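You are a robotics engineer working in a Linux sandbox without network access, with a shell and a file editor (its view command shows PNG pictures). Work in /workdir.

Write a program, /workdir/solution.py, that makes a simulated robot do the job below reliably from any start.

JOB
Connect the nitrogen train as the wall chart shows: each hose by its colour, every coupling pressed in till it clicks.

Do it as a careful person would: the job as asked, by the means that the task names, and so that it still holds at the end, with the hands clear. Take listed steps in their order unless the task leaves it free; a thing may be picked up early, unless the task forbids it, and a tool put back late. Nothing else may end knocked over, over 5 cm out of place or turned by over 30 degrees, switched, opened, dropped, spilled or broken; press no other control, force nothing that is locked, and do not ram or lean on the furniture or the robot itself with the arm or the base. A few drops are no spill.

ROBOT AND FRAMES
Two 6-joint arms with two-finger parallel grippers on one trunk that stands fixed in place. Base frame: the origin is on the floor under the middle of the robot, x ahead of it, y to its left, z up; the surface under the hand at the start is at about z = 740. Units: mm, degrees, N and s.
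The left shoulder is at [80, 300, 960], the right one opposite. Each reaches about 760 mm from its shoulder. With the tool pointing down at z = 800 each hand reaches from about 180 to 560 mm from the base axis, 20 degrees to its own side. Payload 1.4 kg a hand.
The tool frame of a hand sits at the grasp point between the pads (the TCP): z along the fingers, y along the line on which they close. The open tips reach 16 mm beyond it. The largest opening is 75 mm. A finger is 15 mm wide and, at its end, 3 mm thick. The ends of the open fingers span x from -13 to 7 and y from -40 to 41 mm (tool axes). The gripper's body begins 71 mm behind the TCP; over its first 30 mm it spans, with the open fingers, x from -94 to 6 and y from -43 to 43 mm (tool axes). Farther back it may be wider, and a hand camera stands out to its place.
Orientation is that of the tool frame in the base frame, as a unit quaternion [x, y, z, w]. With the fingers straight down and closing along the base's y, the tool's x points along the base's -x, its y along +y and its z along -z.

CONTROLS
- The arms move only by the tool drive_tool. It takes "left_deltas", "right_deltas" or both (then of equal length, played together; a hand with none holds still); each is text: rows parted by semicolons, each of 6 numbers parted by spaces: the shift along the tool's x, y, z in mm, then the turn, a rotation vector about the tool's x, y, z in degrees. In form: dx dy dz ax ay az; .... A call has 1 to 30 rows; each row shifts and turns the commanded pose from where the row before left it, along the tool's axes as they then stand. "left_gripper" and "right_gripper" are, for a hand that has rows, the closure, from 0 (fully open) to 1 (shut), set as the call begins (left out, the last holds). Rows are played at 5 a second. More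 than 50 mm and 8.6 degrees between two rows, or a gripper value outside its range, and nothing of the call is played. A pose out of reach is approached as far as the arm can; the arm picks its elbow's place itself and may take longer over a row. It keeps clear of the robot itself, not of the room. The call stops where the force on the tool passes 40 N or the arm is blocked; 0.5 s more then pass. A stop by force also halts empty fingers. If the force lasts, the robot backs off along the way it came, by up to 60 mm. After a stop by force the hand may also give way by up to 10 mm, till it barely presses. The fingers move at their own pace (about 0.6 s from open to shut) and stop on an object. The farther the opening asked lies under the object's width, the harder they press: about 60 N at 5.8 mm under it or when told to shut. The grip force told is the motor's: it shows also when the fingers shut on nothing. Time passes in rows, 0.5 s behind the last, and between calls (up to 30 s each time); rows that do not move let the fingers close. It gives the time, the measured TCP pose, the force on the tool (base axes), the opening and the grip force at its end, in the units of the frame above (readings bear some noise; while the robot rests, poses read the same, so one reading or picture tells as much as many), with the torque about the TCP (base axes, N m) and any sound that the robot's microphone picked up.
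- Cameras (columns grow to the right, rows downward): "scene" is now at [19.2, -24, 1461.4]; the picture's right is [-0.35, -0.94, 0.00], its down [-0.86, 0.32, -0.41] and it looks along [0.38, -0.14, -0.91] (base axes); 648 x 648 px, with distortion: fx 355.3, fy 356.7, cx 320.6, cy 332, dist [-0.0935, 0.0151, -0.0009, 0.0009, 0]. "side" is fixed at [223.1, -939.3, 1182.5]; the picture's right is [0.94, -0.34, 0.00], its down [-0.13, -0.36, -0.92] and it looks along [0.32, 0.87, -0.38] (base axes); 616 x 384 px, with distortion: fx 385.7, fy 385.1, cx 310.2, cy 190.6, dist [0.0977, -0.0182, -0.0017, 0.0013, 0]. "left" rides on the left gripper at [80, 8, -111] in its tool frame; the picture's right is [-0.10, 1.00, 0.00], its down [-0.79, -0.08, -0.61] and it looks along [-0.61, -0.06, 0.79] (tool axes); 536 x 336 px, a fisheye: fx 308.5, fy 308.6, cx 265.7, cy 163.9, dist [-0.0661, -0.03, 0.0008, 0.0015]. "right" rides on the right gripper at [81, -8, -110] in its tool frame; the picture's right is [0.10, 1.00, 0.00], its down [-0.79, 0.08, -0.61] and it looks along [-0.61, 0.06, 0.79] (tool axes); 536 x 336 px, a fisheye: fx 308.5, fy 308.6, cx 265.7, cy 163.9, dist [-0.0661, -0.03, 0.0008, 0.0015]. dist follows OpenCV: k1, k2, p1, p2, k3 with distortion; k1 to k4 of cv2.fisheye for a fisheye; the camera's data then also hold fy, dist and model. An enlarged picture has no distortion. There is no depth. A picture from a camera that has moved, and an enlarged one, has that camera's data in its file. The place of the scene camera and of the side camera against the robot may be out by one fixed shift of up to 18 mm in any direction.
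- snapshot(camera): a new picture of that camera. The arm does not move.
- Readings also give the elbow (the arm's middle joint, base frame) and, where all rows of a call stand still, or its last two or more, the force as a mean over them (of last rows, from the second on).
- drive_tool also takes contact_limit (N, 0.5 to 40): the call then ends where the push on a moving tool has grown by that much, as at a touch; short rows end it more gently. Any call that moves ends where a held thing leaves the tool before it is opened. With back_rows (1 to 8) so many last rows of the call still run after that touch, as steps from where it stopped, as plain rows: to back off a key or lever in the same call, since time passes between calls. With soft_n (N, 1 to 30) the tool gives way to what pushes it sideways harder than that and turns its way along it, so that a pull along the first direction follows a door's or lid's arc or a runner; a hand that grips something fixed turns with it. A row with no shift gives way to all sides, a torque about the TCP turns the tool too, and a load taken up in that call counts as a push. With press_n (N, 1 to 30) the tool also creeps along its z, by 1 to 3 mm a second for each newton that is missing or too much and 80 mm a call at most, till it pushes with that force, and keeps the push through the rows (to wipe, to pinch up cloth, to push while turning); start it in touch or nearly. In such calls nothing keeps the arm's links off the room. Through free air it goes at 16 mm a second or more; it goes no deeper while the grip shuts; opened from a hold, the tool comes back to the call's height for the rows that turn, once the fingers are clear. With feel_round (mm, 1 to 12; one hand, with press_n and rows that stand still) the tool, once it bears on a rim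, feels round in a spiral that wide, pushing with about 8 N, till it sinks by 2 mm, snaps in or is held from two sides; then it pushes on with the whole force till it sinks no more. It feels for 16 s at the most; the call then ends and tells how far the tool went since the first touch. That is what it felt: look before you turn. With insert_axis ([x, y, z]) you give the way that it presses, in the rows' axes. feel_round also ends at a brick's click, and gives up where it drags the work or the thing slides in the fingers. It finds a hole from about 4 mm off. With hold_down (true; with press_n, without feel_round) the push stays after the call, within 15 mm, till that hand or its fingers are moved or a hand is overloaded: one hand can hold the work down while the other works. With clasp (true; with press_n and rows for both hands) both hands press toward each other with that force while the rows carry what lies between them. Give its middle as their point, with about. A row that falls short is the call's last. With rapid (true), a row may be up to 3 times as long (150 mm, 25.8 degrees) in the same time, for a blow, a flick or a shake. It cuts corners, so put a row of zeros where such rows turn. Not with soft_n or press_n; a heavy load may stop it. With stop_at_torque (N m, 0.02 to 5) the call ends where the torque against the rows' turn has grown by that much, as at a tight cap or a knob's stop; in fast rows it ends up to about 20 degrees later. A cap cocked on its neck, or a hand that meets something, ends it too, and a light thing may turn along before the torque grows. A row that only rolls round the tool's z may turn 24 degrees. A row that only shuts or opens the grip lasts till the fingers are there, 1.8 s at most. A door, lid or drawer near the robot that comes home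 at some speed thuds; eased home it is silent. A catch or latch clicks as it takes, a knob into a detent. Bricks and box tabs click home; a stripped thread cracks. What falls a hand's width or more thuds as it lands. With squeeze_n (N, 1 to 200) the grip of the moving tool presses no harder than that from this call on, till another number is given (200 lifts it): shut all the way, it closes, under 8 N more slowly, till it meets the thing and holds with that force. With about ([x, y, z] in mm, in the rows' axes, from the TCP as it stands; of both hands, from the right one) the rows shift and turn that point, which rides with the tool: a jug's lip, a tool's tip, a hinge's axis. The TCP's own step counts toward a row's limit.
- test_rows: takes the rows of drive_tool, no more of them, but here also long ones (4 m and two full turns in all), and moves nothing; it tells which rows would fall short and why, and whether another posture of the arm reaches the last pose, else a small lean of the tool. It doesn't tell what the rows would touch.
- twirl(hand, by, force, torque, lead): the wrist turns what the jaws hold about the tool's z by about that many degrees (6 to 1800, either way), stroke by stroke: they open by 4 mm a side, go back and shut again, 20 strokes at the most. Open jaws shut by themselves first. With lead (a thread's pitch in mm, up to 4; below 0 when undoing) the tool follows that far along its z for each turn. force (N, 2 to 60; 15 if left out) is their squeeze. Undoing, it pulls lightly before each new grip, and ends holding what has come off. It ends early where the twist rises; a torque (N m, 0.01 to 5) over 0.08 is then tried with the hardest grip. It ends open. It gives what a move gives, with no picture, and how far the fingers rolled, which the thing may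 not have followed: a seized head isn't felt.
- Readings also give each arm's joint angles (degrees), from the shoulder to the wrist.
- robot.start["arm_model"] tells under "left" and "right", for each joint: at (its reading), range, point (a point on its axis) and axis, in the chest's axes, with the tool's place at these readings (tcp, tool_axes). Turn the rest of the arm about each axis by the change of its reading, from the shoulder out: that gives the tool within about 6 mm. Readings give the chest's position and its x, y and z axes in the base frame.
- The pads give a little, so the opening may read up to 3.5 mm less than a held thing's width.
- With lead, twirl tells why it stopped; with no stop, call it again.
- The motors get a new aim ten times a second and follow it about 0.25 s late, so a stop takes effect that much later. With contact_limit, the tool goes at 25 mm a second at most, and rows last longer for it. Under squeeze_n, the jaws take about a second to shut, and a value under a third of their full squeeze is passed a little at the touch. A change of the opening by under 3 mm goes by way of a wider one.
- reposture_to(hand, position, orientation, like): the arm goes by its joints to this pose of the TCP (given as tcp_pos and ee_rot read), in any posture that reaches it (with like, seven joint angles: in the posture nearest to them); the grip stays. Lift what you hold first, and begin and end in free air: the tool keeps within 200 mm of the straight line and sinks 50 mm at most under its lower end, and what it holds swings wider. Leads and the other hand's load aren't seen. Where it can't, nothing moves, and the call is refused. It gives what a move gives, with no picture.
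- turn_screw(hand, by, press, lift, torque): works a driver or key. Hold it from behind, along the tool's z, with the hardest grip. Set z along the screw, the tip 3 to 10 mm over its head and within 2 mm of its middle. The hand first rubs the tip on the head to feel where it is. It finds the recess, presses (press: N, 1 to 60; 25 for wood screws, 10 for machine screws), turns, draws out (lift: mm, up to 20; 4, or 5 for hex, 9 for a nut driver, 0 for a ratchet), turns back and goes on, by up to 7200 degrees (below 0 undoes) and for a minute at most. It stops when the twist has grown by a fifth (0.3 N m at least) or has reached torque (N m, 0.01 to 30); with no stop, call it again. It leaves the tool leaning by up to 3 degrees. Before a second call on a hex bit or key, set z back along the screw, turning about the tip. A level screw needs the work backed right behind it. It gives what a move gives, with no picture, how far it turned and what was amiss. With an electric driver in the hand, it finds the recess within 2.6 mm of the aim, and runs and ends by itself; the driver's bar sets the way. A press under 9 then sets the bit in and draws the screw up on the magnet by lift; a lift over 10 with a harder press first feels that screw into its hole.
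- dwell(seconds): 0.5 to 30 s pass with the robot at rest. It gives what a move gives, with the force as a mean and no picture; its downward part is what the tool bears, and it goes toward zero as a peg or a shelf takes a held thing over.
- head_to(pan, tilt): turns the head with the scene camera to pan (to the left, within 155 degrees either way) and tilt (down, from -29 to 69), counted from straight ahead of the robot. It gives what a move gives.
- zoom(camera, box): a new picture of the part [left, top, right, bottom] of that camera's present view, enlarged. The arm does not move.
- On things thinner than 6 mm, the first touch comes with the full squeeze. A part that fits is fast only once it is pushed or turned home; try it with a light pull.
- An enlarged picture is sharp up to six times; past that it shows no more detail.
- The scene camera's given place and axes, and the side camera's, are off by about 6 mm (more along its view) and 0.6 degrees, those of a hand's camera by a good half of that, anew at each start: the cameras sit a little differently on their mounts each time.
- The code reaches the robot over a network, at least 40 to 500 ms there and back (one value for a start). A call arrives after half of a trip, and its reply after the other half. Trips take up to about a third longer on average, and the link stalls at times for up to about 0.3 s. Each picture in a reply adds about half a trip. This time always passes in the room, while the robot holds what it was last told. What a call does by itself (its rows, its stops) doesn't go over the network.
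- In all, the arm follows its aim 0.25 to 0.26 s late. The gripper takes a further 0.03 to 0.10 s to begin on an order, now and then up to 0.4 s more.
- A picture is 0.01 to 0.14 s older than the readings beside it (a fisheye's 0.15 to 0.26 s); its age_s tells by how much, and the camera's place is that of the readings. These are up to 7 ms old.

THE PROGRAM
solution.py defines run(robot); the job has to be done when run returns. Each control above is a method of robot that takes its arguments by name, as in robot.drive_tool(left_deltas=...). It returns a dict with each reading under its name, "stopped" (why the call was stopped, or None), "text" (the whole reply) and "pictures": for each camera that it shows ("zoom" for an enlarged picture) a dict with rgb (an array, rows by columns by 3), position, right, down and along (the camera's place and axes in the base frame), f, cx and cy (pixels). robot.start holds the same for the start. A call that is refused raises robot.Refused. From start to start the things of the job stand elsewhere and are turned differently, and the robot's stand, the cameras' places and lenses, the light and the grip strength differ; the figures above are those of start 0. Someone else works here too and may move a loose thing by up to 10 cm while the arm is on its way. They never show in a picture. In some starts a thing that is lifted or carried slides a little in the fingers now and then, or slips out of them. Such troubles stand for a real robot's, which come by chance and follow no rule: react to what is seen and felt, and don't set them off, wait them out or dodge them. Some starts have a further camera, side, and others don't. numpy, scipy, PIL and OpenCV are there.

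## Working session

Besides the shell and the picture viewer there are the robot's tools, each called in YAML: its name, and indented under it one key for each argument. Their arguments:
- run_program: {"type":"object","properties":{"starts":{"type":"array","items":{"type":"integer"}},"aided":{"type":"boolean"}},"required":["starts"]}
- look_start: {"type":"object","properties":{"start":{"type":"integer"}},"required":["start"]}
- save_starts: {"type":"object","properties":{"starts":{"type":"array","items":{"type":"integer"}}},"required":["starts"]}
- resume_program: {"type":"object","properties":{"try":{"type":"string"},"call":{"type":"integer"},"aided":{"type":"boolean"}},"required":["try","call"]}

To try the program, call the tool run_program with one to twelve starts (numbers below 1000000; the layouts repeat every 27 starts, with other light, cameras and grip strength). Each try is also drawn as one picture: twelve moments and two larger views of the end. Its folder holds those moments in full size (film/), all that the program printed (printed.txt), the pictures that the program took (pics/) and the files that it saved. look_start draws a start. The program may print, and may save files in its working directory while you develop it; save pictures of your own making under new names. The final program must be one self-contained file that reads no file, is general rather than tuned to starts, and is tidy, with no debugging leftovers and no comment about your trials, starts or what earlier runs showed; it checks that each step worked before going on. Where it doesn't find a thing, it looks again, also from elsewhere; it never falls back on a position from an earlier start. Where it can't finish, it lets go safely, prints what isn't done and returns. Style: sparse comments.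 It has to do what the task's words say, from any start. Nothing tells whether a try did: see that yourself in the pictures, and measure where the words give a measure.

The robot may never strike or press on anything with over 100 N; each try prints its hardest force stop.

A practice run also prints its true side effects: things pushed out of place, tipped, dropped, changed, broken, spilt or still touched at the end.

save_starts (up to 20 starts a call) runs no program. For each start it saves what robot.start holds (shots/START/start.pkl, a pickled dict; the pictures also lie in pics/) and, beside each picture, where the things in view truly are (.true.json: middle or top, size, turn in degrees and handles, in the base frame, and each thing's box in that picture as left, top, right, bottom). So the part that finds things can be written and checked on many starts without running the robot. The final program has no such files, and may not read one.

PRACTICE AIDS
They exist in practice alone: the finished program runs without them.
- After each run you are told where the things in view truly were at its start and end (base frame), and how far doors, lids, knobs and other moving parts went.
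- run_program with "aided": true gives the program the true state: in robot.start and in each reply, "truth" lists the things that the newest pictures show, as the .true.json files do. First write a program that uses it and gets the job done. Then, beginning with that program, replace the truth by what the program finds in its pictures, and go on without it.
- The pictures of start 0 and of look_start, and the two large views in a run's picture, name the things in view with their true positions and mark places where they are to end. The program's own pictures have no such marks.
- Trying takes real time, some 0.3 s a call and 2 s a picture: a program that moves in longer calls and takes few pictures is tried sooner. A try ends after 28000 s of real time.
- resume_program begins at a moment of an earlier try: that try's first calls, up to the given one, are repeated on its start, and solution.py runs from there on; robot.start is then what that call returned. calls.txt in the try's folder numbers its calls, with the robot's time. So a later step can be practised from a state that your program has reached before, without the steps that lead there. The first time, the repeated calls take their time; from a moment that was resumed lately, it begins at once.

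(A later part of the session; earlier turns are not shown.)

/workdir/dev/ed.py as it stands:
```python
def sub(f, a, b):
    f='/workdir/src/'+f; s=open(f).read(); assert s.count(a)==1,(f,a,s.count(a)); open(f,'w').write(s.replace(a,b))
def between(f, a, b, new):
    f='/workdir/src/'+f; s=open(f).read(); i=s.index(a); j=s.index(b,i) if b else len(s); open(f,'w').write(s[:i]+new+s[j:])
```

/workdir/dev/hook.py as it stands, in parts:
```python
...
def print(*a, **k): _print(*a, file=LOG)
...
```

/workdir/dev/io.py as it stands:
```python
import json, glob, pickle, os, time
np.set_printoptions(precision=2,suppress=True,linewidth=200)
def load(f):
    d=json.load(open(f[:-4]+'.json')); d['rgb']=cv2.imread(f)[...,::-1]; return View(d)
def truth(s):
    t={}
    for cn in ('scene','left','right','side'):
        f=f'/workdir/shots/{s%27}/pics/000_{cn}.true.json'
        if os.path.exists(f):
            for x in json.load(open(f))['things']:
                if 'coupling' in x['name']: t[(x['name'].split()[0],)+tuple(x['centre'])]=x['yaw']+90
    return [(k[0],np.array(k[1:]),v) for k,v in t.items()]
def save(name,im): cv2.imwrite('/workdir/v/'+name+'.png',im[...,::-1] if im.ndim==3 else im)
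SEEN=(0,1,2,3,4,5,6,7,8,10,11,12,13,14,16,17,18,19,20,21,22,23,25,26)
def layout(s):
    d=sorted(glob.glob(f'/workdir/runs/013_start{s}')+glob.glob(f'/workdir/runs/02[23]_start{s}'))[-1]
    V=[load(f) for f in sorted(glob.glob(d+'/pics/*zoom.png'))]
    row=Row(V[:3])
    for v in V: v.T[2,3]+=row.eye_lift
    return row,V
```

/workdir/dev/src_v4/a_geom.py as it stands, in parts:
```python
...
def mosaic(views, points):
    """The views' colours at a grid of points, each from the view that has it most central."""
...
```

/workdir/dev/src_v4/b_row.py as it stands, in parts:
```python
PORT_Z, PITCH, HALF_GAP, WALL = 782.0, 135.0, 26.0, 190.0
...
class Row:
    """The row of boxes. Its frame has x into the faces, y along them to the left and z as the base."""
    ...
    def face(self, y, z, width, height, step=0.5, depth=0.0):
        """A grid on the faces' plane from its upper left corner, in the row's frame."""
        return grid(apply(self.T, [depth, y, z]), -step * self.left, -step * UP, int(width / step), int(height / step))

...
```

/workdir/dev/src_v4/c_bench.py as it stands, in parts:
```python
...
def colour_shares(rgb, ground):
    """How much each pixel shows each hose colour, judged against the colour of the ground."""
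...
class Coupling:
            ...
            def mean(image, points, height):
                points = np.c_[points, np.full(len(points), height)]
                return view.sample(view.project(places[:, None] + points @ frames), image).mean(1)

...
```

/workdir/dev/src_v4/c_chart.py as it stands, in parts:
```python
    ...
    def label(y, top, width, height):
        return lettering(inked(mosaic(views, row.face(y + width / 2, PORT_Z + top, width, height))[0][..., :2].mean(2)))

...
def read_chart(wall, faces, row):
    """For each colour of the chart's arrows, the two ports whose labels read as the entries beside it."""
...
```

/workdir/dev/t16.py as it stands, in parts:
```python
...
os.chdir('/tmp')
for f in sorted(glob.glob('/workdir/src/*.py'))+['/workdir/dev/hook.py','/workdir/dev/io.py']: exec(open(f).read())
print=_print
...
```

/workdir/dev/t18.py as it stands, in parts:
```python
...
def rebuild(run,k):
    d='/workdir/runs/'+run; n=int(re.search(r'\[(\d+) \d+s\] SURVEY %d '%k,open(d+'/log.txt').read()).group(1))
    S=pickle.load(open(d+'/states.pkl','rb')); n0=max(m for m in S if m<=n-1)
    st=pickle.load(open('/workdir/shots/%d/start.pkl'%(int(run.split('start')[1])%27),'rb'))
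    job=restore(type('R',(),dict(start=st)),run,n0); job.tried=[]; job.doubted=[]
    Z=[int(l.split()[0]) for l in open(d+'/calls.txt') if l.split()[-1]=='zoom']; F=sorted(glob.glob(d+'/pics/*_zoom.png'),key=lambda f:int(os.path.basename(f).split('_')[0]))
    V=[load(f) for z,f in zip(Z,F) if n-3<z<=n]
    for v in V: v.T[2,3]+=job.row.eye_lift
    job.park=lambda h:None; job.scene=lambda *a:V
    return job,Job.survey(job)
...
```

View /workdir/v/s.png

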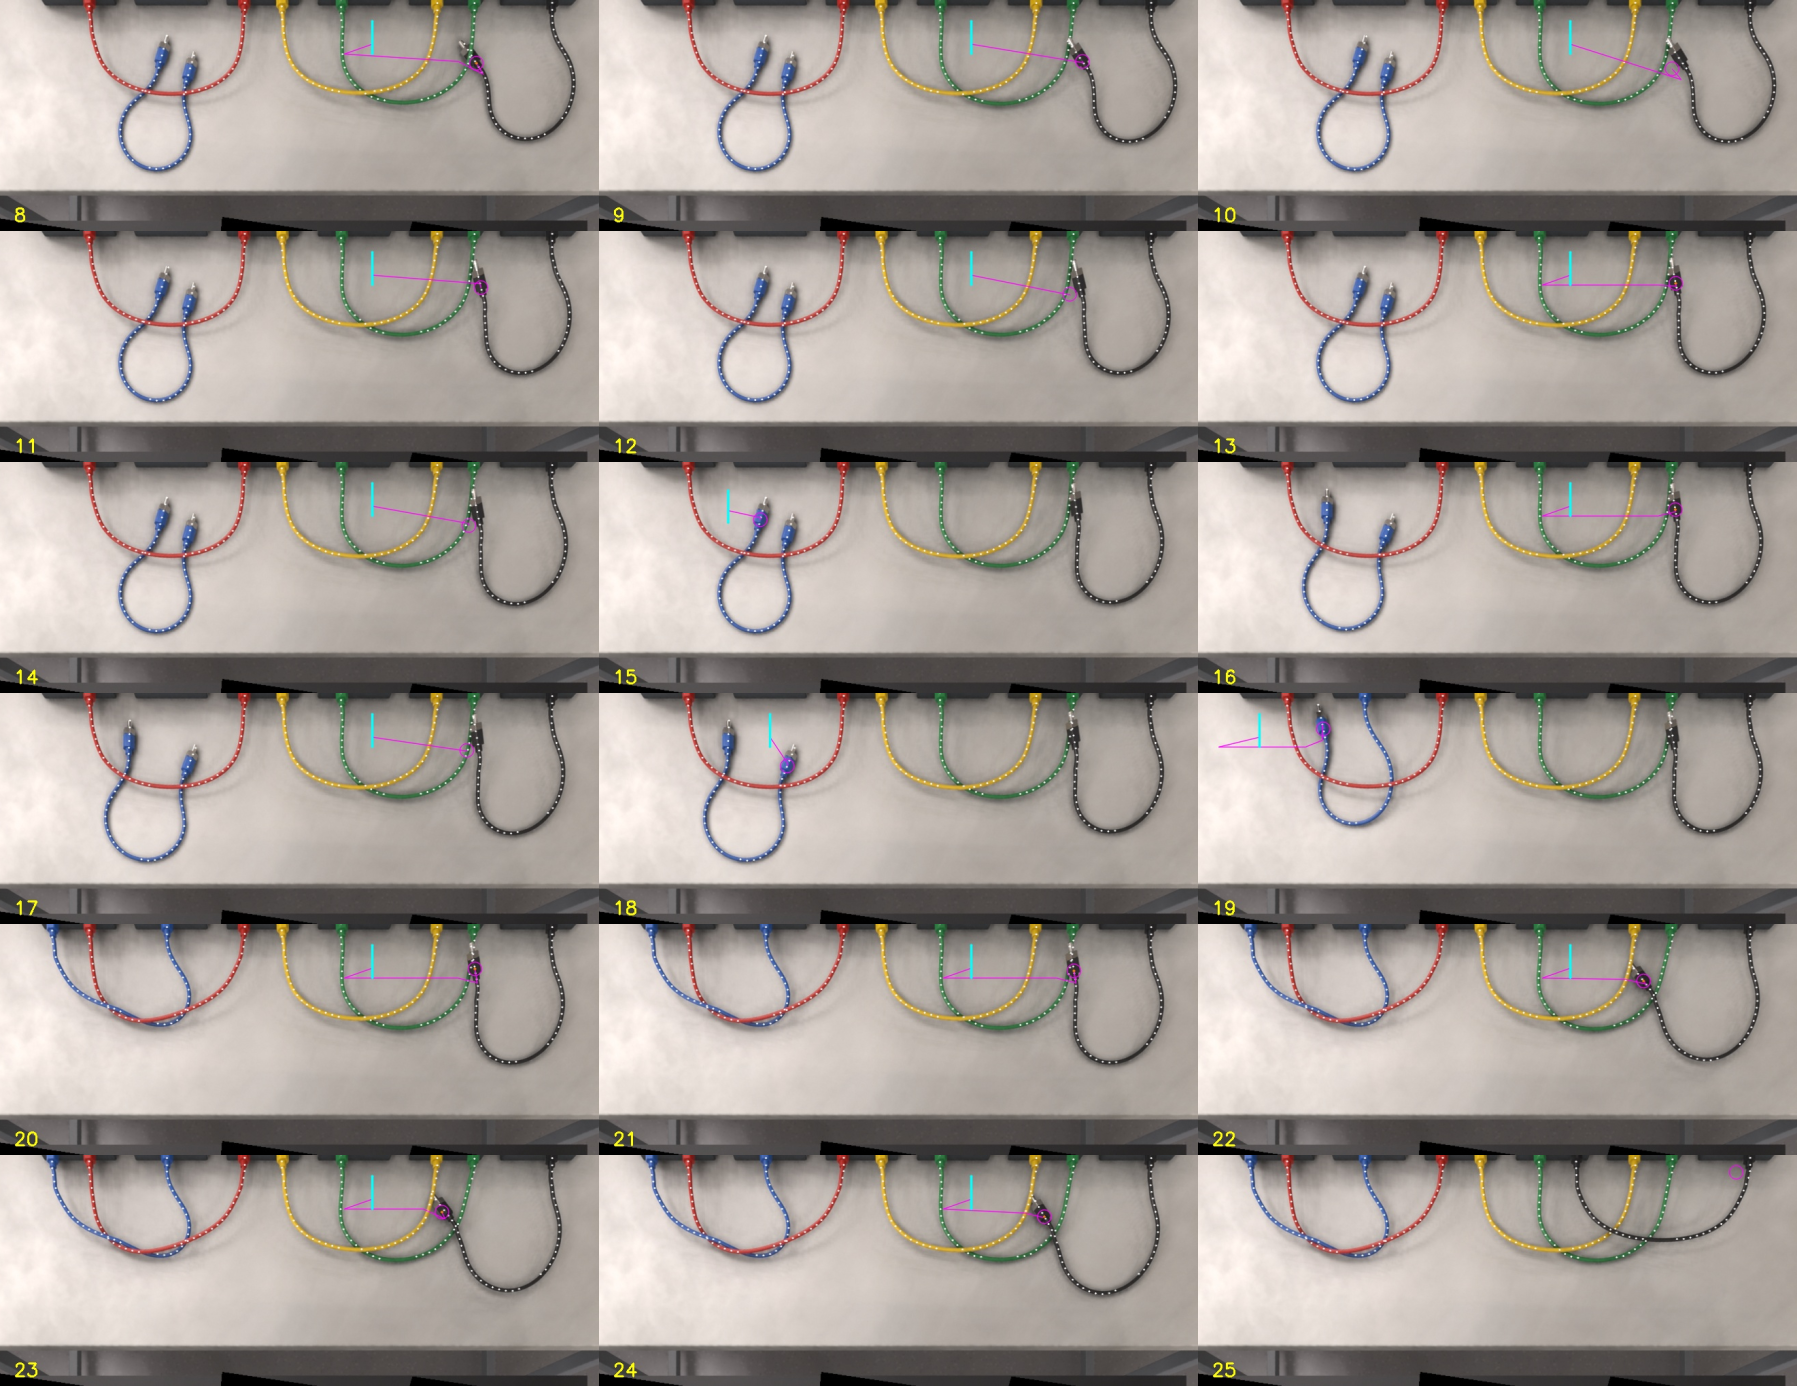

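```bash
cd /workdir; cat build.sh; ./build.sh; cat src/a_geom.py src/b_row.py src/c_bench.py src/c_chart.py; python3 -m pyflakes solution.py 2>&1 | head; awk 'length>130' solution.py | wc -l; wc -l solution.py
```

```text
#!/bin/sh
cd /workdir; cat src/*.py > solution.py; [ "$1" = dev ] && cat dev/hook.py >> solution.py; python3 -m pyflakes solution.py 2>/dev/null; python3 -c "import ast;ast.parse(open('/workdir/solution.py').read())"
from collections import Counter
from contextlib import suppress
from dataclasses import dataclass
from functools import cache, partial
from itertools import combinations, islice, permutations, product

import cv2
import numpy as np
from scipy import ndimage
from scipy.optimize import least_squares, linear_sum_assignment
from scipy.spatial.transform import Rotation

TABLE = 740.0
UP = np.array([0.0, 0.0, 1.0])


def pose(R, p):
    T = np.eye(4)
    T[:3, :3], T[:3, 3] = R, p
    return T


def rot(vec):
    """Rotation matrix of a rotation vector in degrees."""
    return cv2.Rodrigues(np.radians(np.asarray(vec, float)))[0]


def level(place, heading):
    return pose(rot([0, 0, heading]), place)


def raised(T, height):
    return pose(T[:3, :3], T[:3, 3] + height * UP)


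def shift(x, y=0.0, z=0.0):
    return pose(np.eye(3), [x, y, z])


def flat(points):
    """Points as x + iy."""
    return points[..., 0] + 1j * points[..., 1]


def lifted(points, z):
    return np.stack(np.broadcast_arrays(points.real, points.imag, z), -1)


def rotvec(R):
    return Rotation.from_matrix(R).as_rotvec(degrees=True)


def inv(T):
    return pose(T[:3, :3].T, -T[:3, :3].T @ T[:3, 3])


def apply(T, points):
    return np.asarray(points, float) @ T[:3, :3].T + T[:3, 3]


def unit(v):
    return v / np.linalg.norm(v, axis=-1, keepdims=True)


def nudged(T, d):
    """T shifted by d[:3] and turned about its own origin by d[3:], both in the outer axes."""
    return pose(rot(d[3:]) @ T[:3, :3], T[:3, 3] + d[:3])


def gap(A, B):
    """The nudge that takes pose A to pose B."""
    return np.r_[B[:3, 3] - A[:3, 3], rotvec(B[:3, :3] @ A[:3, :3].T)]


def wrap(angle):
    return (angle + 180) % 360 - 180


class View:
    """A picture with its camera; T is the camera's pose, which a better estimate may replace."""

    def __init__(self, data):
        self.rgb = np.ascontiguousarray(data["rgb"])
        self.h, self.w = self.rgb.shape[:2]
        axes = np.array([data["right"], data["down"], data["along"]], float).T
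        self.T = pose(Rotation.from_matrix(axes).as_matrix(), data["position"])
        self.f = np.array([data["f"], data.get("fy", data["f"])])
        self.c = np.array([data["cx"], data["cy"]])
        self.dist = data.get("dist")
        self.fisheye = data.get("model") == "fisheye"

    def pixels(self, X):
        """Pixels of points given in the camera's own axes."""
        if self.fisheye:
            r = np.maximum(np.hypot(X[..., 0], X[..., 1]), 1e-9)
            t = np.minimum(np.arctan2(r, X[..., 2]), 1.35)
            k = self.dist
            t2 = t * t
            x = X[..., :2] * (t * (1 + t2 * (k[0] + t2 * (k[1] + t2 * (k[2] + t2 * k[3])))) / r)[..., None]
        else:
            x = X[..., :2] / np.maximum(X[..., 2:], 1e-3)
            if self.dist is not None:
                r2 = np.minimum((x * x).sum(-1, keepdims=True), 2.0)
                x = x * (1 + self.dist[0] * r2 + self.dist[1] * r2 * r2)
        return x * self.f + self.c

    def project(self, points, T=None):
        return self.pixels(apply(inv(self.T if T is None else T), points))

    def inside(self, uv, margin=1):
        return ((uv[..., 0] >= margin) & (uv[..., 0] <= self.w - 1 - margin)
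                & (uv[..., 1] >= margin) & (uv[..., 1] <= self.h - 1 - margin))

    def sample(self, uv, image=None):
        image = self.rgb if image is None else image
        return cv2.remap(image, uv.astype(np.float32), None, cv2.INTER_LINEAR, borderMode=cv2.BORDER_REPLICATE)


def mosaic(views, points):
    """The views' colours at a grid of points, each from the view that has it most central."""
    out = np.zeros(points.shape[:2] + (3,), np.uint8)
    best = np.zeros(points.shape[:2])
    for view in views:
        uv = view.project(points)
        depth = np.minimum(np.minimum(uv[..., 0], view.w - 1 - uv[..., 0]),
                           np.minimum(uv[..., 1], view.h - 1 - uv[..., 1]))
        take = depth > best
        out[take] = view.sample(uv)[take]
        best[take] = depth[take]
    return out, best > 0


def grid(origin, across, down, width, height):
    u, v = np.meshgrid(np.arange(width), np.arange(height))
    return origin + u[..., None] * np.asarray(across, float) + v[..., None] * np.asarray(down, float)


def on_level(eye, points, z):
    """Where the rays from the eye through the points meet the height z."""
    d = points - eye
    return eye + d * ((z - eye[2]) / d[..., 2])[..., None]


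PORT_Z, PITCH, HALF_GAP, WALL = 782.0, 135.0, 26.0, 190.0
RING_R, HOLE_R = 9.7, 3.75
AXIS_Z, TIP, HEX, COLLAR, SEATED = TABLE + 7.5, 30.5, 10.5, 18.5, 12.0


class Trouble(Exception):
    """A step did not work."""


def ring_peaks(views, points, least):
    """Centres and scores of the port rings on a grid of points with 0.5 mm spacing."""
    image, seen = mosaic(views, points)
    r = np.hypot(*np.mgrid[-24:25, -24:25]) / 2
    ring = np.clip((RING_R - r) * 2 + 0.5, 0, 1) * np.clip((r - HOLE_R) * 2 + 0.5, 0, 1)
    m = cv2.matchTemplate(image.min(2).astype(np.float32), ring.astype(np.float32), cv2.TM_CCOEFF_NORMED)
    m[~ndimage.minimum_filter(seen, 41)[24:-24, 24:-24]] = 0
    centres, scores = [], []
    for i, j in np.argwhere(((m == ndimage.maximum_filter(m, 31)) & (m > least))[1:-1, 1:-1]) + 1:
        di, dj = (0.5 * (a - b) / min(a + b - 2 * m[i, j], -1e-6)
                  for a, b in ((m[i - 1, j], m[i + 1, j]), (m[i, j - 1], m[i, j + 1])))
        centres.append(points[i + 24, j + 24] + di * (points[1, 0] - points[0, 0]) + dj * (points[0, 1] - points[0, 0]))
        scores.append(m[i, j])
    return np.reshape(centres, (-1, 3)), np.array(scores)


class Row:
    """The row of boxes. Its frame has x into the faces, y along them to the left and z as the base."""

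    def __init__(self, views):
        eye = views[0].T[:3, 3]
        spots = self.first_look(views, eye)
        self.box = np.r_[0, np.cumsum(-np.diff(spots[:, 1]) > 67)]
        side = np.array([(np.sum(self.box[i:] == b) - np.sum(self.box[:i + 1] == b)) for i, b in enumerate(self.box)])
        self.y = side * HALF_GAP - self.box * PITCH
        flat = np.c_[0 * self.y, self.y]

        def misfit(p):
            c, s = np.cos(p[2]), np.sin(p[2])
            return (flat @ [[c, s], [-s, c]] + p[:2] - eye[:2] - p[3] * (spots[:, :2] - eye[:2])).ravel()

        fit = least_squares(misfit, [spots[0, 0], spots[0, 1], 0, 1])
        if np.abs(fit.fun).max() > 4 or abs(fit.x[3] - 1) > 0.05:
            raise Trouble("the ports do not form a regular row")
        self.T = pose(rot([0, 0, np.degrees(fit.x[2])]), [fit.x[0], fit.x[1], 0])
        self.eye_lift = (fit.x[3] - 1) * (eye[2] - PORT_Z)
        self.ports = apply(self.T, np.c_[flat, np.full(len(flat), PORT_Z)])
        self.inward, self.left = self.T[:3, 0], self.T[:3, 1]
        self.yaw = np.degrees(fit.x[2])

    @staticmethod
    def first_look(views, eye):
        """The rings from left to right, by the camera's given place."""
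        planes = (grid(np.array([x, 600, 900.0]), [0, -0.5, 0], [0, 0, -0.5], 2600, 500) for x in (450, 510, 570))
        spots, scores = (np.concatenate(part) for part in zip(*(ring_peaks(views, plane, 0.6) for plane in planes)))
        if len(spots) < 4:
            raise Trouble("the ports are not in view")
        x, y, _ = on_level(eye, spots, PORT_Z).T
        lines = ([slope, x[i] - slope * y[i]] for i in range(len(x)) for slope in np.arange(-0.2, 0.2, 0.005))
        near = max((np.abs(np.polyval(line, y) - x) < 3 for line in lines), key=lambda near: np.sum(scores[near] - 0.55))
        slope, x0 = np.polyfit(y[near], x[near], 1)
        plane = grid(np.array([x0 + 600 * slope, 600, PORT_Z + 30]), unit(np.array([slope, 1, 0])) * -0.5,
                     [0, 0, -0.5], 2600, 120)
        spots, _ = ring_peaks(views, plane, 0.72)
        if len(spots) < 4:
            raise Trouble("the ports are not in view")
        return on_level(eye, spots[np.argsort(-spots[:, 1])], PORT_Z)

    def face(self, y, z, width, height, step=0.5, depth=0.0):
        """A grid on the faces' plane from its upper left corner, in the row's frame."""
        return grid(apply(self.T, [depth, y, z]), -step * self.left, -step * UP, int(width / step), int(height / step))

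    def ahead(self, points):
        """How far points lie in front of the faces."""
        return (self.T[:3, 3] - points) @ self.inward

    def along(self, points):
        """How far points lie to the left in the row's frame."""
        return (points - self.T[:3, 3]) @ self.left

    def before(self, port, ahead, up=0.0, aside=0.0):
        """A coupling's pose on a port's axis, its tip so far ahead of the ring."""
        return level(self.ports[port] - (TIP + ahead) * self.inward + up * UP + aside * self.left, self.yaw)

    def depth(self, T):
        """How far the tip of a coupling at T reaches behind the rings."""
        return -self.ahead(apply(T, [TIP, 0, 0]))


TINTS = {"red": (33, 0.9), "yellow": (85, 1.2), "green": (173, 0.58), "blue": (241, 0.7)}


def colour_shares(rgb, ground):
    """How much each pixel shows each hose colour, judged against the colour of the ground."""
    level = (rgb.astype(np.float32) + 4) / (np.asarray(ground, np.float32) + 4)
    r, g, b = np.moveaxis(np.log(level), -1, 0)
    x, y = (r - g) / 2 ** 0.5, (r + g - 2 * b) / 6 ** 0.5
    hue, depth, value = np.degrees(np.arctan2(y, x)), np.hypot(x, y), level.max(-1)
    shares = {name: np.clip((depth / full - 0.22) / 0.36, 0, 1) * (np.abs(wrap(hue - middle)) < 26) * (value > 0.15)
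              for name, (middle, full) in TINTS.items()}
    shares["black"] = np.clip((0.72 - value) / 0.27, 0, 1) * np.clip((0.3 - depth) / 0.1, 0, 1)
    return {name: share.astype(np.float32) for name, share in shares.items()}


def patch(along, across, step=1.5):
    """Points that fill a rectangle in a coupling's frame."""
    spans = [np.linspace(a, b, 1 + max(1, round((b - a) / step))) for a, b in (along, across)]
    return np.stack(np.meshgrid(*spans), -1).reshape(-1, 2)


def around(shifts, *others):
    return np.stack(np.meshgrid(shifts, shifts, *others), -1).reshape(-1, 2 + len(others))


class Coupling:
    """A coupling, loose or in a port. Its frame sits in the middle of the coloured sleeve, x towards the stem."""

    def __init__(self, colour, T, score, port=None):
        self.colour, self.T, self.score, self.port, self.checked = colour, T, score, port, False

    @property
    def place(self):
        return self.T[:3, 3]

    @property
    def heading(self):
        return np.degrees(np.arctan2(self.T[1, 0], self.T[0, 0]))

    def seen_in(self, view, eye):
        """This coupling as a close view shows it. Resting on a hose, it lies higher on its line of sight from the eye."""
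        pixels = view.rgb.reshape(-1, 3)[::37]
        grey = pixels.min(1)
        shares = colour_shares(view.rgb, np.median(pixels[grey >= np.percentile(grey, 70)], 0))
        own = shares[self.colour]
        covered = np.maximum(own, 0.6 * np.max([s for name, s in shares.items() if name != "black"], 0))

        def best(changes):
            places = on_level(eye, self.place, AXIS_Z + changes[:, 3]) + changes[:, :3] * [1, 1, 0]
            angles = np.radians(self.heading + changes[:, 2])
            along = np.c_[np.cos(angles), np.sin(angles), 0 * angles]
            across = unit(np.cross(places - view.T[:3, 3], along))
            frames = np.stack([along, across, np.cross(across, along)], 1)

            def mean(image, points, height):
                points = np.c_[points, np.full(len(points), height)]
                return view.sample(view.project(places[:, None] + points @ frames), image).mean(1)

            beside = np.vstack([patch((-9, 9), (side * 9.5, side * 11.5), 3) for side in (1, -1)])
            behind = np.vstack([patch((-27, -23), (side * 5.5, side * 7.5)) for side in (1, -1)])
            scores = (0.5 * mean(covered, patch((-10, 9), (-7.5, 7.5), 2.5), 0) - 0.4 * mean(own, beside, 0)
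                      + 0.3 * mean(covered, patch((4, 10), (-3, 3)), 7.5) - 0.15 * mean(own, behind, 0)
                      + 0.2 * mean(covered, patch((-18, -12), (-4, 4), 2), 0)
                      - (0.05 if self.colour == "black" else 0.3) * mean(own, patch((12, 17), (-3, 3)), 7.5))
            i = np.argmax(scores - ((changes / [35, 35, 60, 200]) ** 2).sum(1) - 0.03 * (changes[:, 3] > 0))
            return changes[i], Coupling(self.colour, level(places[i], self.heading + changes[i, 2]), scores[i])

        rough, _ = best(around(np.arange(-8, 9, 2), np.arange(-12, 13, 4), (0, 10, 16, 22, 28)))
        return best(rough + around(np.arange(-1.5, 1.6, 0.5), np.arange(-3, 4, 1.5), [0]))[1]


class Bench:
    """The bench from above, a pixel to the millimetre, with its hoses and loose couplings."""

    BODY = np.vstack([patch((-9.5, 9.5), (-7, 7)), patch((-17, -11), (-4, 4)), patch((-25, -19), (-1.5, 1.5))])
    NUT = patch((12.5, 17.5), (-6, 6))
    BESIDE = np.vstack([patch(along, across, step) * [1, side] for side in (1, -1) for along, across, step in (
        ((-9, 9), (10, 12), 3), ((-19, -12.5), (6.5, 9), 1.3), ((-25, -20.5), (5, 8), 1.5), ((21, 27), (5.5, 8), 2))])
    TAIL = np.vstack([patch((-s, -s + 0.1), (18 - s, s - 18), (s - 18) / 5)[::2] for s in (30, 36, 42)])

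    def __init__(self, views, row):
        self.views, self.row, self.eye = views, row, views[0].T[:3, 3]
        self.corner = apply(row.T, [4, row.y[0] + 200, AXIS_Z])
        points = grid(self.corner, -row.left, -row.inward, int(row.y[0] - row.y[-1]) + 400, 340)
        self.image, self.seen = mosaic(views, points)
        self.image = cv2.GaussianBlur(self.image, (0, 0), 0.5)
        coarse = cv2.medianBlur(cv2.resize(self.image, None, fx=0.25, fy=0.25, interpolation=cv2.INTER_AREA), 17)
        ground = cv2.resize(coarse, self.image.shape[1::-1])
        self.ground = np.median(self.image[30:200][self.seen[30:200]], 0)
        self.shares = colour_shares(self.image, np.maximum(ground, 0.7 * self.ground))
        dark = np.median((self.shares["black"] * self.seen)[150:, 150:-150], axis=1) > 0.2
        self.depth = 150 + (dark.argmax() if dark.any() else len(dark))
        self.shares["black"][:6] = self.shares["black"][self.depth - 5:] = 0
        wide = cv2.morphologyEx(self.shares["black"], cv2.MORPH_OPEN, np.ones((29, 29), np.uint8))
        self.hidden = ndimage.maximum_filter((wide > 0.5) | ~self.seen, 5)
        for share in self.shares.values():
            share[self.hidden] = 0
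        self.hoses = np.max(list(self.shares.values()), 0)

    def pixels(self, points):
        """Columns and rows of points given as x + iy."""
        d = (flat(self.corner) - points) / flat(self.row.inward)
        return np.stack([d.imag, d.real], -1).astype(np.float32)

    def at(self, image, points):
        uv = self.pixels(points).reshape(len(points), -1, 2)
        return cv2.remap(image, uv, None, cv2.INTER_LINEAR, borderMode=cv2.BORDER_REPLICATE).reshape(points.shape)

    def apparent(self, points):
        """Where points that may lie higher appear on the bench."""
        return flat(on_level(self.eye, points, AXIS_Z))

    def sample(self, image, poses, points):
        """The image at the points of each pose (x, y, heading)."""
        poses = np.atleast_2d(poses)
        return self.at(image, flat(poses)[:, None] + np.exp(1j * np.radians(poses[:, 2:])) * flat(points))

    def couplings(self, colour):
        own = self.shares[colour]
        covered = np.maximum(own, 0.6 * self.hoses)

        def best(poses):
            tail = self.sample(covered, poses, self.TAIL).reshape(len(poses), 3, -1).max(2).mean(1)
            scores = (self.sample(covered, poses, self.BODY).mean(1) - 0.25 * (1 - tail)
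                      - 0.5 * self.sample(own, poses, self.BESIDE).mean(1)
                      - (0.06 if colour == "black" else 0.25) * self.sample(own, poses, self.NUT).mean(1))
            return poses[scores.argmax()], scores.max()

        thick = cv2.GaussianBlur(own, (0, 0), 4.5)
        spots = np.argwhere((thick == ndimage.maximum_filter(thick, 9)) & (thick > 0.45))
        found = []
        for i, j in sorted(spots, key=lambda spot: -thick[tuple(spot)])[:20]:
            start = (self.corner - j * self.row.left - i * self.row.inward)[:2]
            rough, _ = best(np.r_[start, 0] + around(np.arange(-8, 9, 2), np.arange(0, 360, 12)))
            found.append(best(rough + around(np.arange(-2, 2.1, 0.5), np.arange(-12, 13, 2))))
        kept = []
        for (x, y, heading), score in sorted(found, key=lambda f: -f[1]):
            if score > 0.5 and all(np.hypot(*(c.place[:2] - [x, y])) > 14 for c in kept):
                kept.append(Coupling(colour, level([x, y, AXIS_Z], heading), score))
        return kept

    def in_port(self, port, colour):
        """A coupling of this colour in a port, as deep as fits best; its score tells whether it is there."""
        row, place = self.row, self.row.ports[port]
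        corner = place + 17 * row.left + 10 * row.inward
        image = mosaic(self.views, grid(corner, -row.left / 2, -row.inward / 2, 69, 144))[0]
        angles = np.linspace(0, 6.3, 24)[:, None]
        rim = np.cos(angles) * row.left + np.sin(angles) * UP

        def silhouette(*cylinders):
            shape = np.zeros(image.shape[:2], np.float32)
            for *span, radius in cylinders:
                points = np.vstack([place - ahead * row.inward + radius * rim for ahead in span])
                uv = 2 * (corner - on_level(self.eye, points, PORT_Z)) @ np.c_[row.left, row.inward]
                cv2.fillConvexPoly(shape, cv2.convexHull(np.int32(8 * uv)), 1, shift=3)
            return cv2.GaussianBlur(shape, (0, 0), 1)

        share = colour_shares(image, self.ground)[colour]
        shape = silhouette((0 if colour == "black" else 8.7, 27.3, 8.2), (27, 35.3, 5), (35, 70, 3))[6:114, 6:63]
        weight = np.ones_like(share)
        if colour == "black":
            # Black shows well against the ring and the bench, but hardly against the face.
            grey = image.mean(2, dtype=np.float32) / self.ground.mean(dtype=np.float32)
            behind = np.maximum(np.minimum(grey[:, :7].mean(1), grey[:, -7:].mean(1))[:, None], 0.7 * silhouette((0, 0, 8.5)))
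            weight = np.clip(behind / 0.35 - 0.9, 0.1, 1)
            share = np.clip((0.95 - grey / behind) / 0.35, 0, 1)
        sums = [cv2.matchTemplate(weight * a, b, cv2.TM_CCORR) for a, b in ((share, shape), (share, 0 * shape + 1), (1, shape))]
        match = 2 * sums[0] / (sums[1] + sums[2])
        out = (match.max(1).argmax() - 6) / 2
        return Coupling(colour, row.before(port, out - SEATED), match.max(), port)


def lettering(ink):
    """The writing in a strip, cut to its bounds and stretched to one size, so that a dot product compares two."""
    rows, columns = (np.flatnonzero((ink > 0.5).sum(axis) > 1) for axis in (1, 0))
    if min(len(rows), len(columns)) < 6:
        raise Trouble("a label can't be made out")
    word = cv2.resize(ink[rows[0]:rows[-1] + 1, columns[0]:columns[-1] + 1], (96, 16), interpolation=cv2.INTER_AREA)
    word = cv2.GaussianBlur(word, (0, 0), 1.2)
    return unit((word - word.mean(1, keepdims=True)).ravel())


def inked(grey):
    """A strip with light writing, scaled from 0 for its ground to 1 for its letters."""
    ground, letters = np.percentile(grey, (35, 96))
    return np.float32(np.clip((grey - ground) / max(letters - ground, 1), 0, 1))


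def port_labels(views, row):
    """For each port, the name on its box and the word over its ring."""
    def label(y, top, width, height):
        return lettering(inked(mosaic(views, row.face(y + width / 2, PORT_Z + top, width, height))[0][..., :2].mean(2)))

    return [(label(-box * PITCH, 43, 98, 19), label(y, 24, 34, 13.5)) for box, y in zip(row.box, row.y)]


def chart_entry(grey):
    """The name and the last word of an entry on the chart."""
    ink = inked(-grey)
    columns = np.flatnonzero((ink > 0.5).sum(0) > 1)
    if len(columns) < 20:
        raise Trouble("the chart can't be made out")
    split = columns[np.argmax(np.diff(columns) * (columns[1:] > columns.mean()))] + 3
    return lettering(ink[:, :split]), lettering(ink[:, split:])


def read_chart(wall, faces, row):
    """For each colour of the chart's arrows, the two ports whose labels read as the entries beside it."""
    image, seen = mosaic(wall, row.face(row.y.mean() + 500, 1350, 1000, 450, 1, WALL))
    colours, entries = [], []
    for colour, share in colour_shares(image, np.median(image[seen], 0)).items():
        solid = ndimage.binary_fill_holes((share > 0.5) & seen)
        parts = ndimage.label(solid)[0]
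        sizes = np.bincount(parts[ndimage.minimum_filter(solid, 13)], minlength=1)
        if sizes.max() > 200:
            rows, columns = ndimage.find_objects(parts)[sizes.argmax() - 1]
            length, line = columns.stop - columns.start, image[rows].mean(2)
            entries += [chart_entry(line[:, max(0, columns.start - int(1.6 * length)):columns.start - 4]),
                        chart_entry(line[:, columns.stop + 5:columns.stop + int(1.54 * length)])]
            colours.append(colour)
    if len(entries) != len(row.y):
        raise Trouble("the chart's entries and the ports do not tally")
    labels = port_labels(faces, row)
    likeness = np.array([[(name @ box, word @ over) for box, over in labels] for name, word in entries])
    which, ports = linear_sum_assignment(likeness.sum(2), maximize=True)
    if likeness[which, ports].min() < 0.5:
        raise Trouble("the chart's entries do not match the labels")
    return {colour: tuple(sorted(map(int, pair))) for colour, pair in zip(colours, ports.reshape(-1, 2))}
python3.13: No module named pyflakes
0
1761 solution.py
```

```bash
cd /workdir; grep -c "looking again" runs/03[3-9]*/log.txt runs/04*/log.txt | grep -v ":0"; grep -h "looking again" runs/03[3-9]*/log.txt runs/04*/log.txt; ls -d runs/03[3-9]* runs/04* | wc -l
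cat > dev/t37.py <<'E'
import glob, sys, os
os.chdir('/tmp')
for f in sorted(glob.glob('/workdir/src/*.py'))+['/workdir/dev/io.py']: exec(open(f).read().replace('    if likeness[which, ports].min() < 0.5:','    global L; L=(likeness,which,ports,entries,labels,image)\n    if likeness[which, ports].min() < 0.5:'))
out=[]
for d in sorted(glob.glob('/workdir/runs/03[3-9]_*')+glob.glob('/workdir/runs/04[01]_*')):
    F=sorted(glob.glob(d+'/pics/*_zoom.png'),key=lambda f:int(os.path.basename(f).split('_')[0]))[:4]
    if len(F)<4 or not os.path.exists(d+'/pics/007_scene.png'): continue
    V=[load(f) for f in F]; L=None
    try:
        row=Row(V[:3])
        for v in V: v.T[2,3]+=row.eye_lift
        w=read_chart(V[3:],V[:3],row)
    except Trouble as t: w=str(t)
    if L:
        S=L[0].sum(2); best=S[L[1],L[2]].sum(); alt=[]
        for i,j in zip(L[1],L[2]):
            S2=S.copy(); S2[i,j]=-9; a,b=linear_sum_assignment(S2,maximize=True); alt.append(S2[a,b].sum())
        out.append((round(float(L[0][L[1],L[2]].min()),2),round(float(best-max(alt)),2),os.path.basename(d),w if isinstance(w,str) else sorted(w.items())))
    else: print(d,w)
for o in sorted(out)[:8]: print(o[:3],o[3] if isinstance(o[3],str) else '')
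print(sorted(o[1] for o in out)[:8], len(out)); print(Counter(str(o[3]) for o in out))
E
python3 dev/t37.py
```

```text
runs/040_start401/log.txt:1
runs/041_start401/log.txt:1
runs/041_start466/log.txt:2
the chart's entries do not match the labels; looking again
the chart's entries do not match the labels; looking again
the chart's entries and the ports do not tally; looking again
the chart's entries and the ports do not tally; looking again
73
/workdir/runs/041_start466 the chart's entries and the ports do not tally
(0.39, 1.15, '040_start401') the chart's entries do not match the labels
(0.39, 1.18, '041_start401') the chart's entries do not match the labels
(0.6, 1.2, '037_start242') 
(0.75, 0.98, '040_start393') 
(0.76, 1.19, '040_start397') 
(0.78, 1.14, '041_start452') 
(0.78, 1.17, '037_start260') 
(0.78, 1.24, '039_start387') 
[0.98, 1.07, 1.07, 1.07, 1.08, 1.08, 1.09, 1.1] 71
Counter({"[('black', (6, 9)), ('blue', (0, 2)), ('green', (5, 8)), ('red', (1, 3)), ('yellow', (4, 7))]": 69, "the chart's entries do not match the labels": 2})
```

```bash
cd /workdir; cat > dev/t38.py <<'E'
import glob, sys, os
os.chdir('/tmp')
for f in sorted(glob.glob('/workdir/src/*.py'))+['/workdir/dev/io.py']: exec(open(f).read())
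ims=[]
for d,k in (('041_start466',0),('041_start466',1),('041_start466',2),('041_start401',0),('041_start401',1),('037_start242',0)):
    F=sorted(glob.glob('/workdir/runs/'+d+'/pics/*_zoom.png'),key=lambda f:int(os.path.basename(f).split('_')[0]))[4*k:4*k+4]
    V=[load(f) for f in F]; row=Row(V[:3])
    for v in V: v.T[2,3]+=row.eye_lift
    image, seen = mosaic(V[3:], row.face(row.y.mean() + 500, 1350, 1000, 450, 1, WALL))
    S=colour_shares(image, np.median(image[seen], 0)); im=image.copy()
    for colour,share in S.items():
        solid = ndimage.binary_fill_holes((share > 0.5) & seen); parts = ndimage.label(solid)[0]
        sizes = np.bincount(parts[ndimage.minimum_filter(solid, 13)], minlength=1)
        if sizes.max()>200:
            r,c=ndimage.find_objects(parts)[sizes.argmax() - 1]; cv2.rectangle(im,(c.start,r.start),(c.stop,r.stop),(255,0,255),1)
        print(d,k,colour,sizes.max(),end='; ')
    print(); ims.append(im[:,150:850])
save('a',np.vstack([np.hstack(ims[:3]),np.hstack(ims[3:])]))
E
python3 dev/t38.py
```

```text
041_start466 0 red 865; 041_start466 0 yellow 774; 041_start466 0 green 137; 041_start466 0 blue 775; 041_start466 0 black 809; 
041_start466 1 red 862; 041_start466 1 yellow 794; 041_start466 1 green 135; 041_start466 1 blue 771; 041_start466 1 black 769; 
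041_start466 2 red 778; 041_start466 2 yellow 765; 041_start466 2 green 234; 041_start466 2 blue 862; 041_start466 2 black 771; 
041_start401 0 red 809; 041_start401 0 yellow 804; 041_start401 0 green 398; 041_start401 0 blue 864; 041_start401 0 black 814; 
041_start401 1 red 856; 041_start401 1 yellow 827; 041_start401 1 green 237; 041_start401 1 blue 792; 041_start401 1 black 829; 
037_start242 0 red 833; 037_start242 0 yellow 797; 037_start242 0 green 227; 037_start242 0 blue 818; 037_start242 0 black 768; 
```

View /workdir/v/a.png

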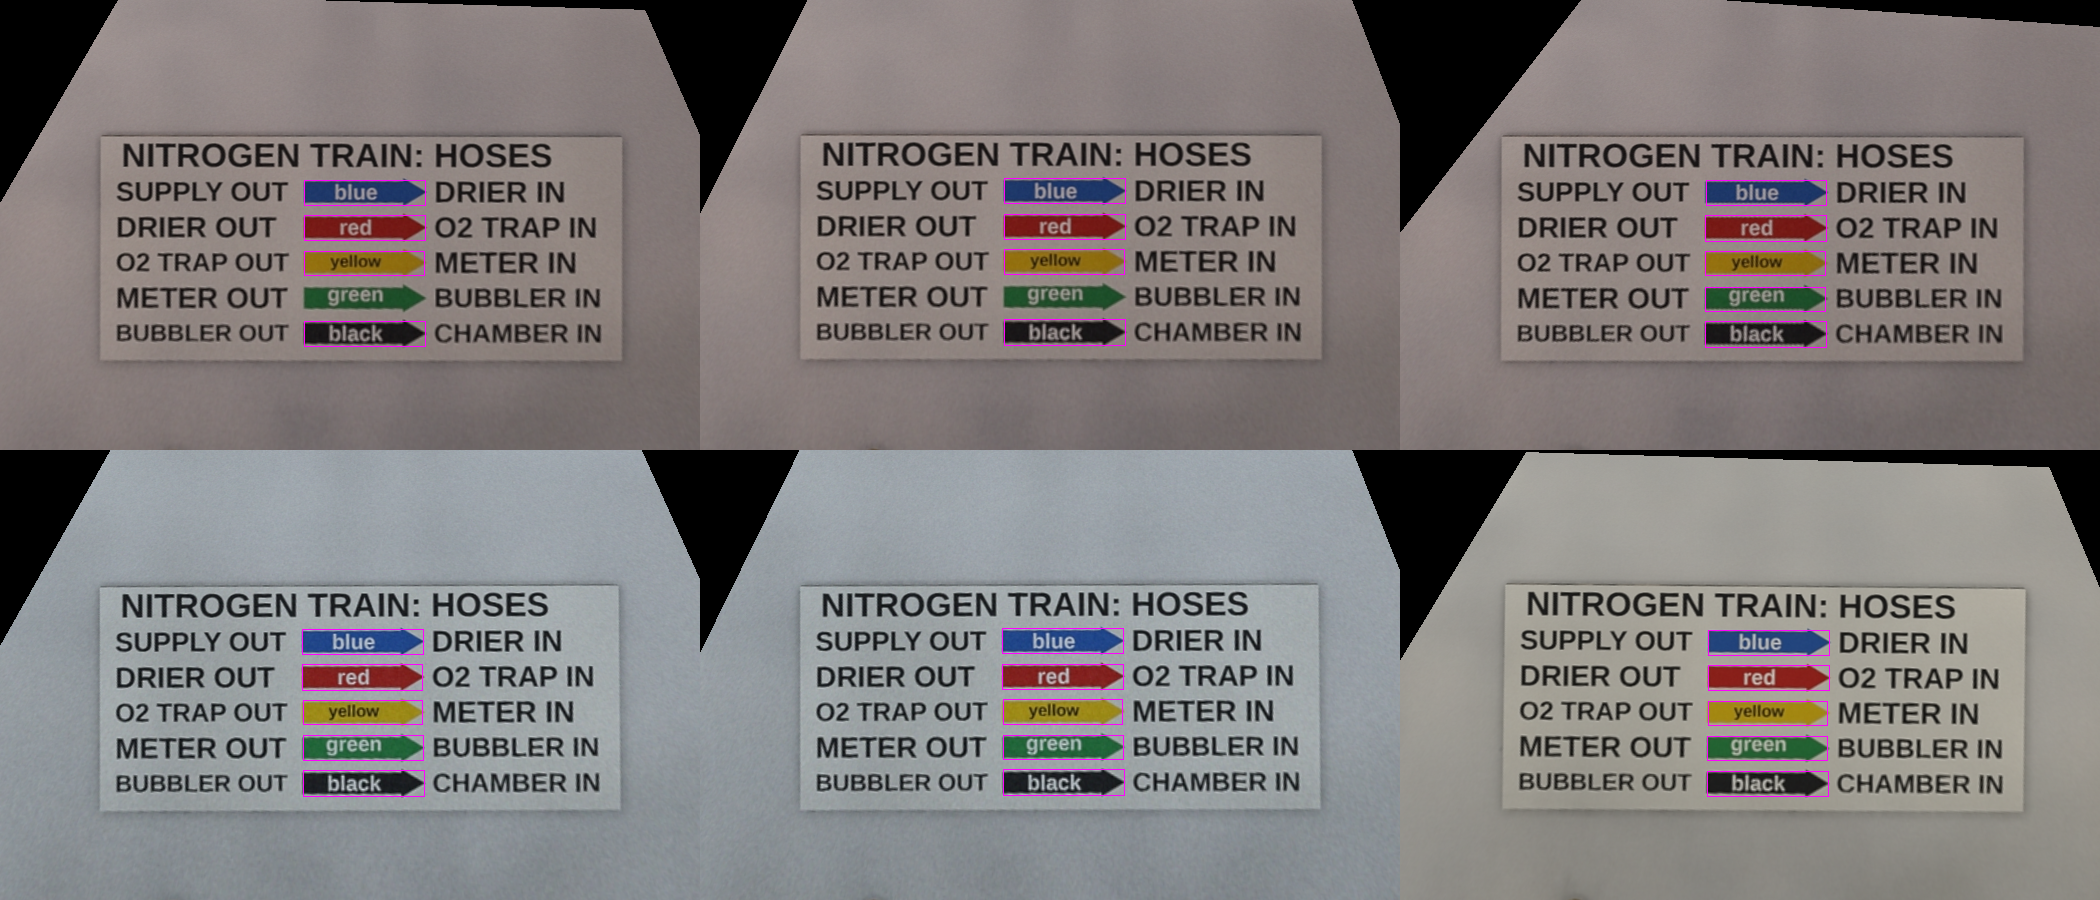

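```bash
cd /workdir; cat > /tmp/e.py <<'E'
exec(open('/workdir/dev/ed.py').read())
sub('c_chart.py','ndimage.minimum_filter(solid, 13)','ndimage.minimum_filter(solid, 7)')
sub('c_chart.py','if sizes.max() > 200:','if sizes.max() > 300:')
E
python3 /tmp/e.py
cat > dev/t39.py <<'E'
import glob, sys, os
os.chdir('/tmp')
for f in sorted(glob.glob('/workdir/src/*.py'))+['/workdir/dev/io.py']: exec(open(f).read().replace('    if likeness[which, ports].min() < 0.5:','    global L; L=(likeness,which,ports,entries,labels,image)\n    if likeness[which, ports].min() < 0.5:').replace('    rows, columns = (np.flatnonzero((ink','    INK.append(ink)\n    rows, columns = (np.flatnonzero((ink').replace('        if sizes.max() >','        SZ.append((colour,*np.sort(np.r_[0,sizes])[-2:]))\n        if sizes.max() >'))
ims=[]
for d in ('041_start401','037_start242','040_start393','041_start466'):
    INK=[]; SZ=[]
    F=sorted(glob.glob('/workdir/runs/'+d+'/pics/*_zoom.png'),key=lambda f:int(os.path.basename(f).split('_')[0]))[:4]
    V=[load(f) for f in F]; row=Row(V[:3])
    for v in V: v.T[2,3]+=row.eye_lift
    try: read_chart(V[3:],V[:3],row)
    except Trouble as t: print(t)
    M=L[0][L[1],L[2]]; i,k=np.unravel_index(M.argmin(),M.shape); print(d,M.T,i,k,L[2][i],SZ)
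    a,b=INK[2*i+k],INK[20+2*L[2][i]+k]
    im=np.zeros((45,460),np.float32); im[:a.shape[0],:a.shape[1]]=a; im[:b.shape[0],230:230+b.shape[1]]=b; ims.append(im)
save('a',cv2.resize(np.uint8(255*np.vstack(ims)),None,fx=3,fy=3))
E
python3 dev/t39.py
```

```text
the chart's entries do not match the labels
041_start401 [[0.99 0.99 0.98 0.96 0.94 0.98 0.96 0.97 0.95 0.95]
 [0.94 0.93 0.94 0.93 0.92 0.95 0.92 0.87 0.39 0.91]] 8 1 6 [('red', np.int64(0), np.int64(1523)), ('yellow', np.int64(0), np.int64(1516)), ('green', np.int64(0), np.int64(926)), ('blue', np.int64(0), np.int64(1568)), ('black', np.int64(201), np.int64(1525))]
037_start242 [[0.96 0.94 0.97 0.97 0.94 0.96 0.95 0.95 0.94 0.9 ]
 [0.91 0.88 0.89 0.91 0.87 0.91 0.89 0.9  0.6  0.89]] 8 1 6 [('red', np.int64(0), np.int64(1539)), ('yellow', np.int64(0), np.int64(1505)), ('green', np.int64(0), np.int64(639)), ('blue', np.int64(0), np.int64(1529)), ('black', np.int64(199), np.int64(1481))]
040_start393 [[0.98 0.99 0.98 0.98 0.97 0.97 0.97 0.99 0.97 0.97]
 [0.95 0.95 0.91 0.75 0.91 0.9  0.87 0.88 0.94 0.96]] 3 1 7 [('red', np.int64(0), np.int64(1593)), ('yellow', np.int64(0), np.int64(1571)), ('green', np.int64(0), np.int64(1518)), ('blue', np.int64(0), np.int64(1577)), ('black', np.int64(205), np.int64(1588))]
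the chart's entries do not match the labels
041_start466 [[ 0.96  0.97  0.97  0.96 -0.17 -0.06  0.98  0.97  0.93  0.93]
 [ 0.9   0.86  0.85  0.9   0.19  0.27  0.84  0.93  0.82  0.92]] 4 0 8 [('red', np.int64(0), np.int64(1570)), ('yellow', np.int64(0), np.int64(1484)), ('green', np.int64(252), np.int64(377)), ('blue', np.int64(0), np.int64(1485)), ('black', np.int64(195), np.int64(1527))]
```

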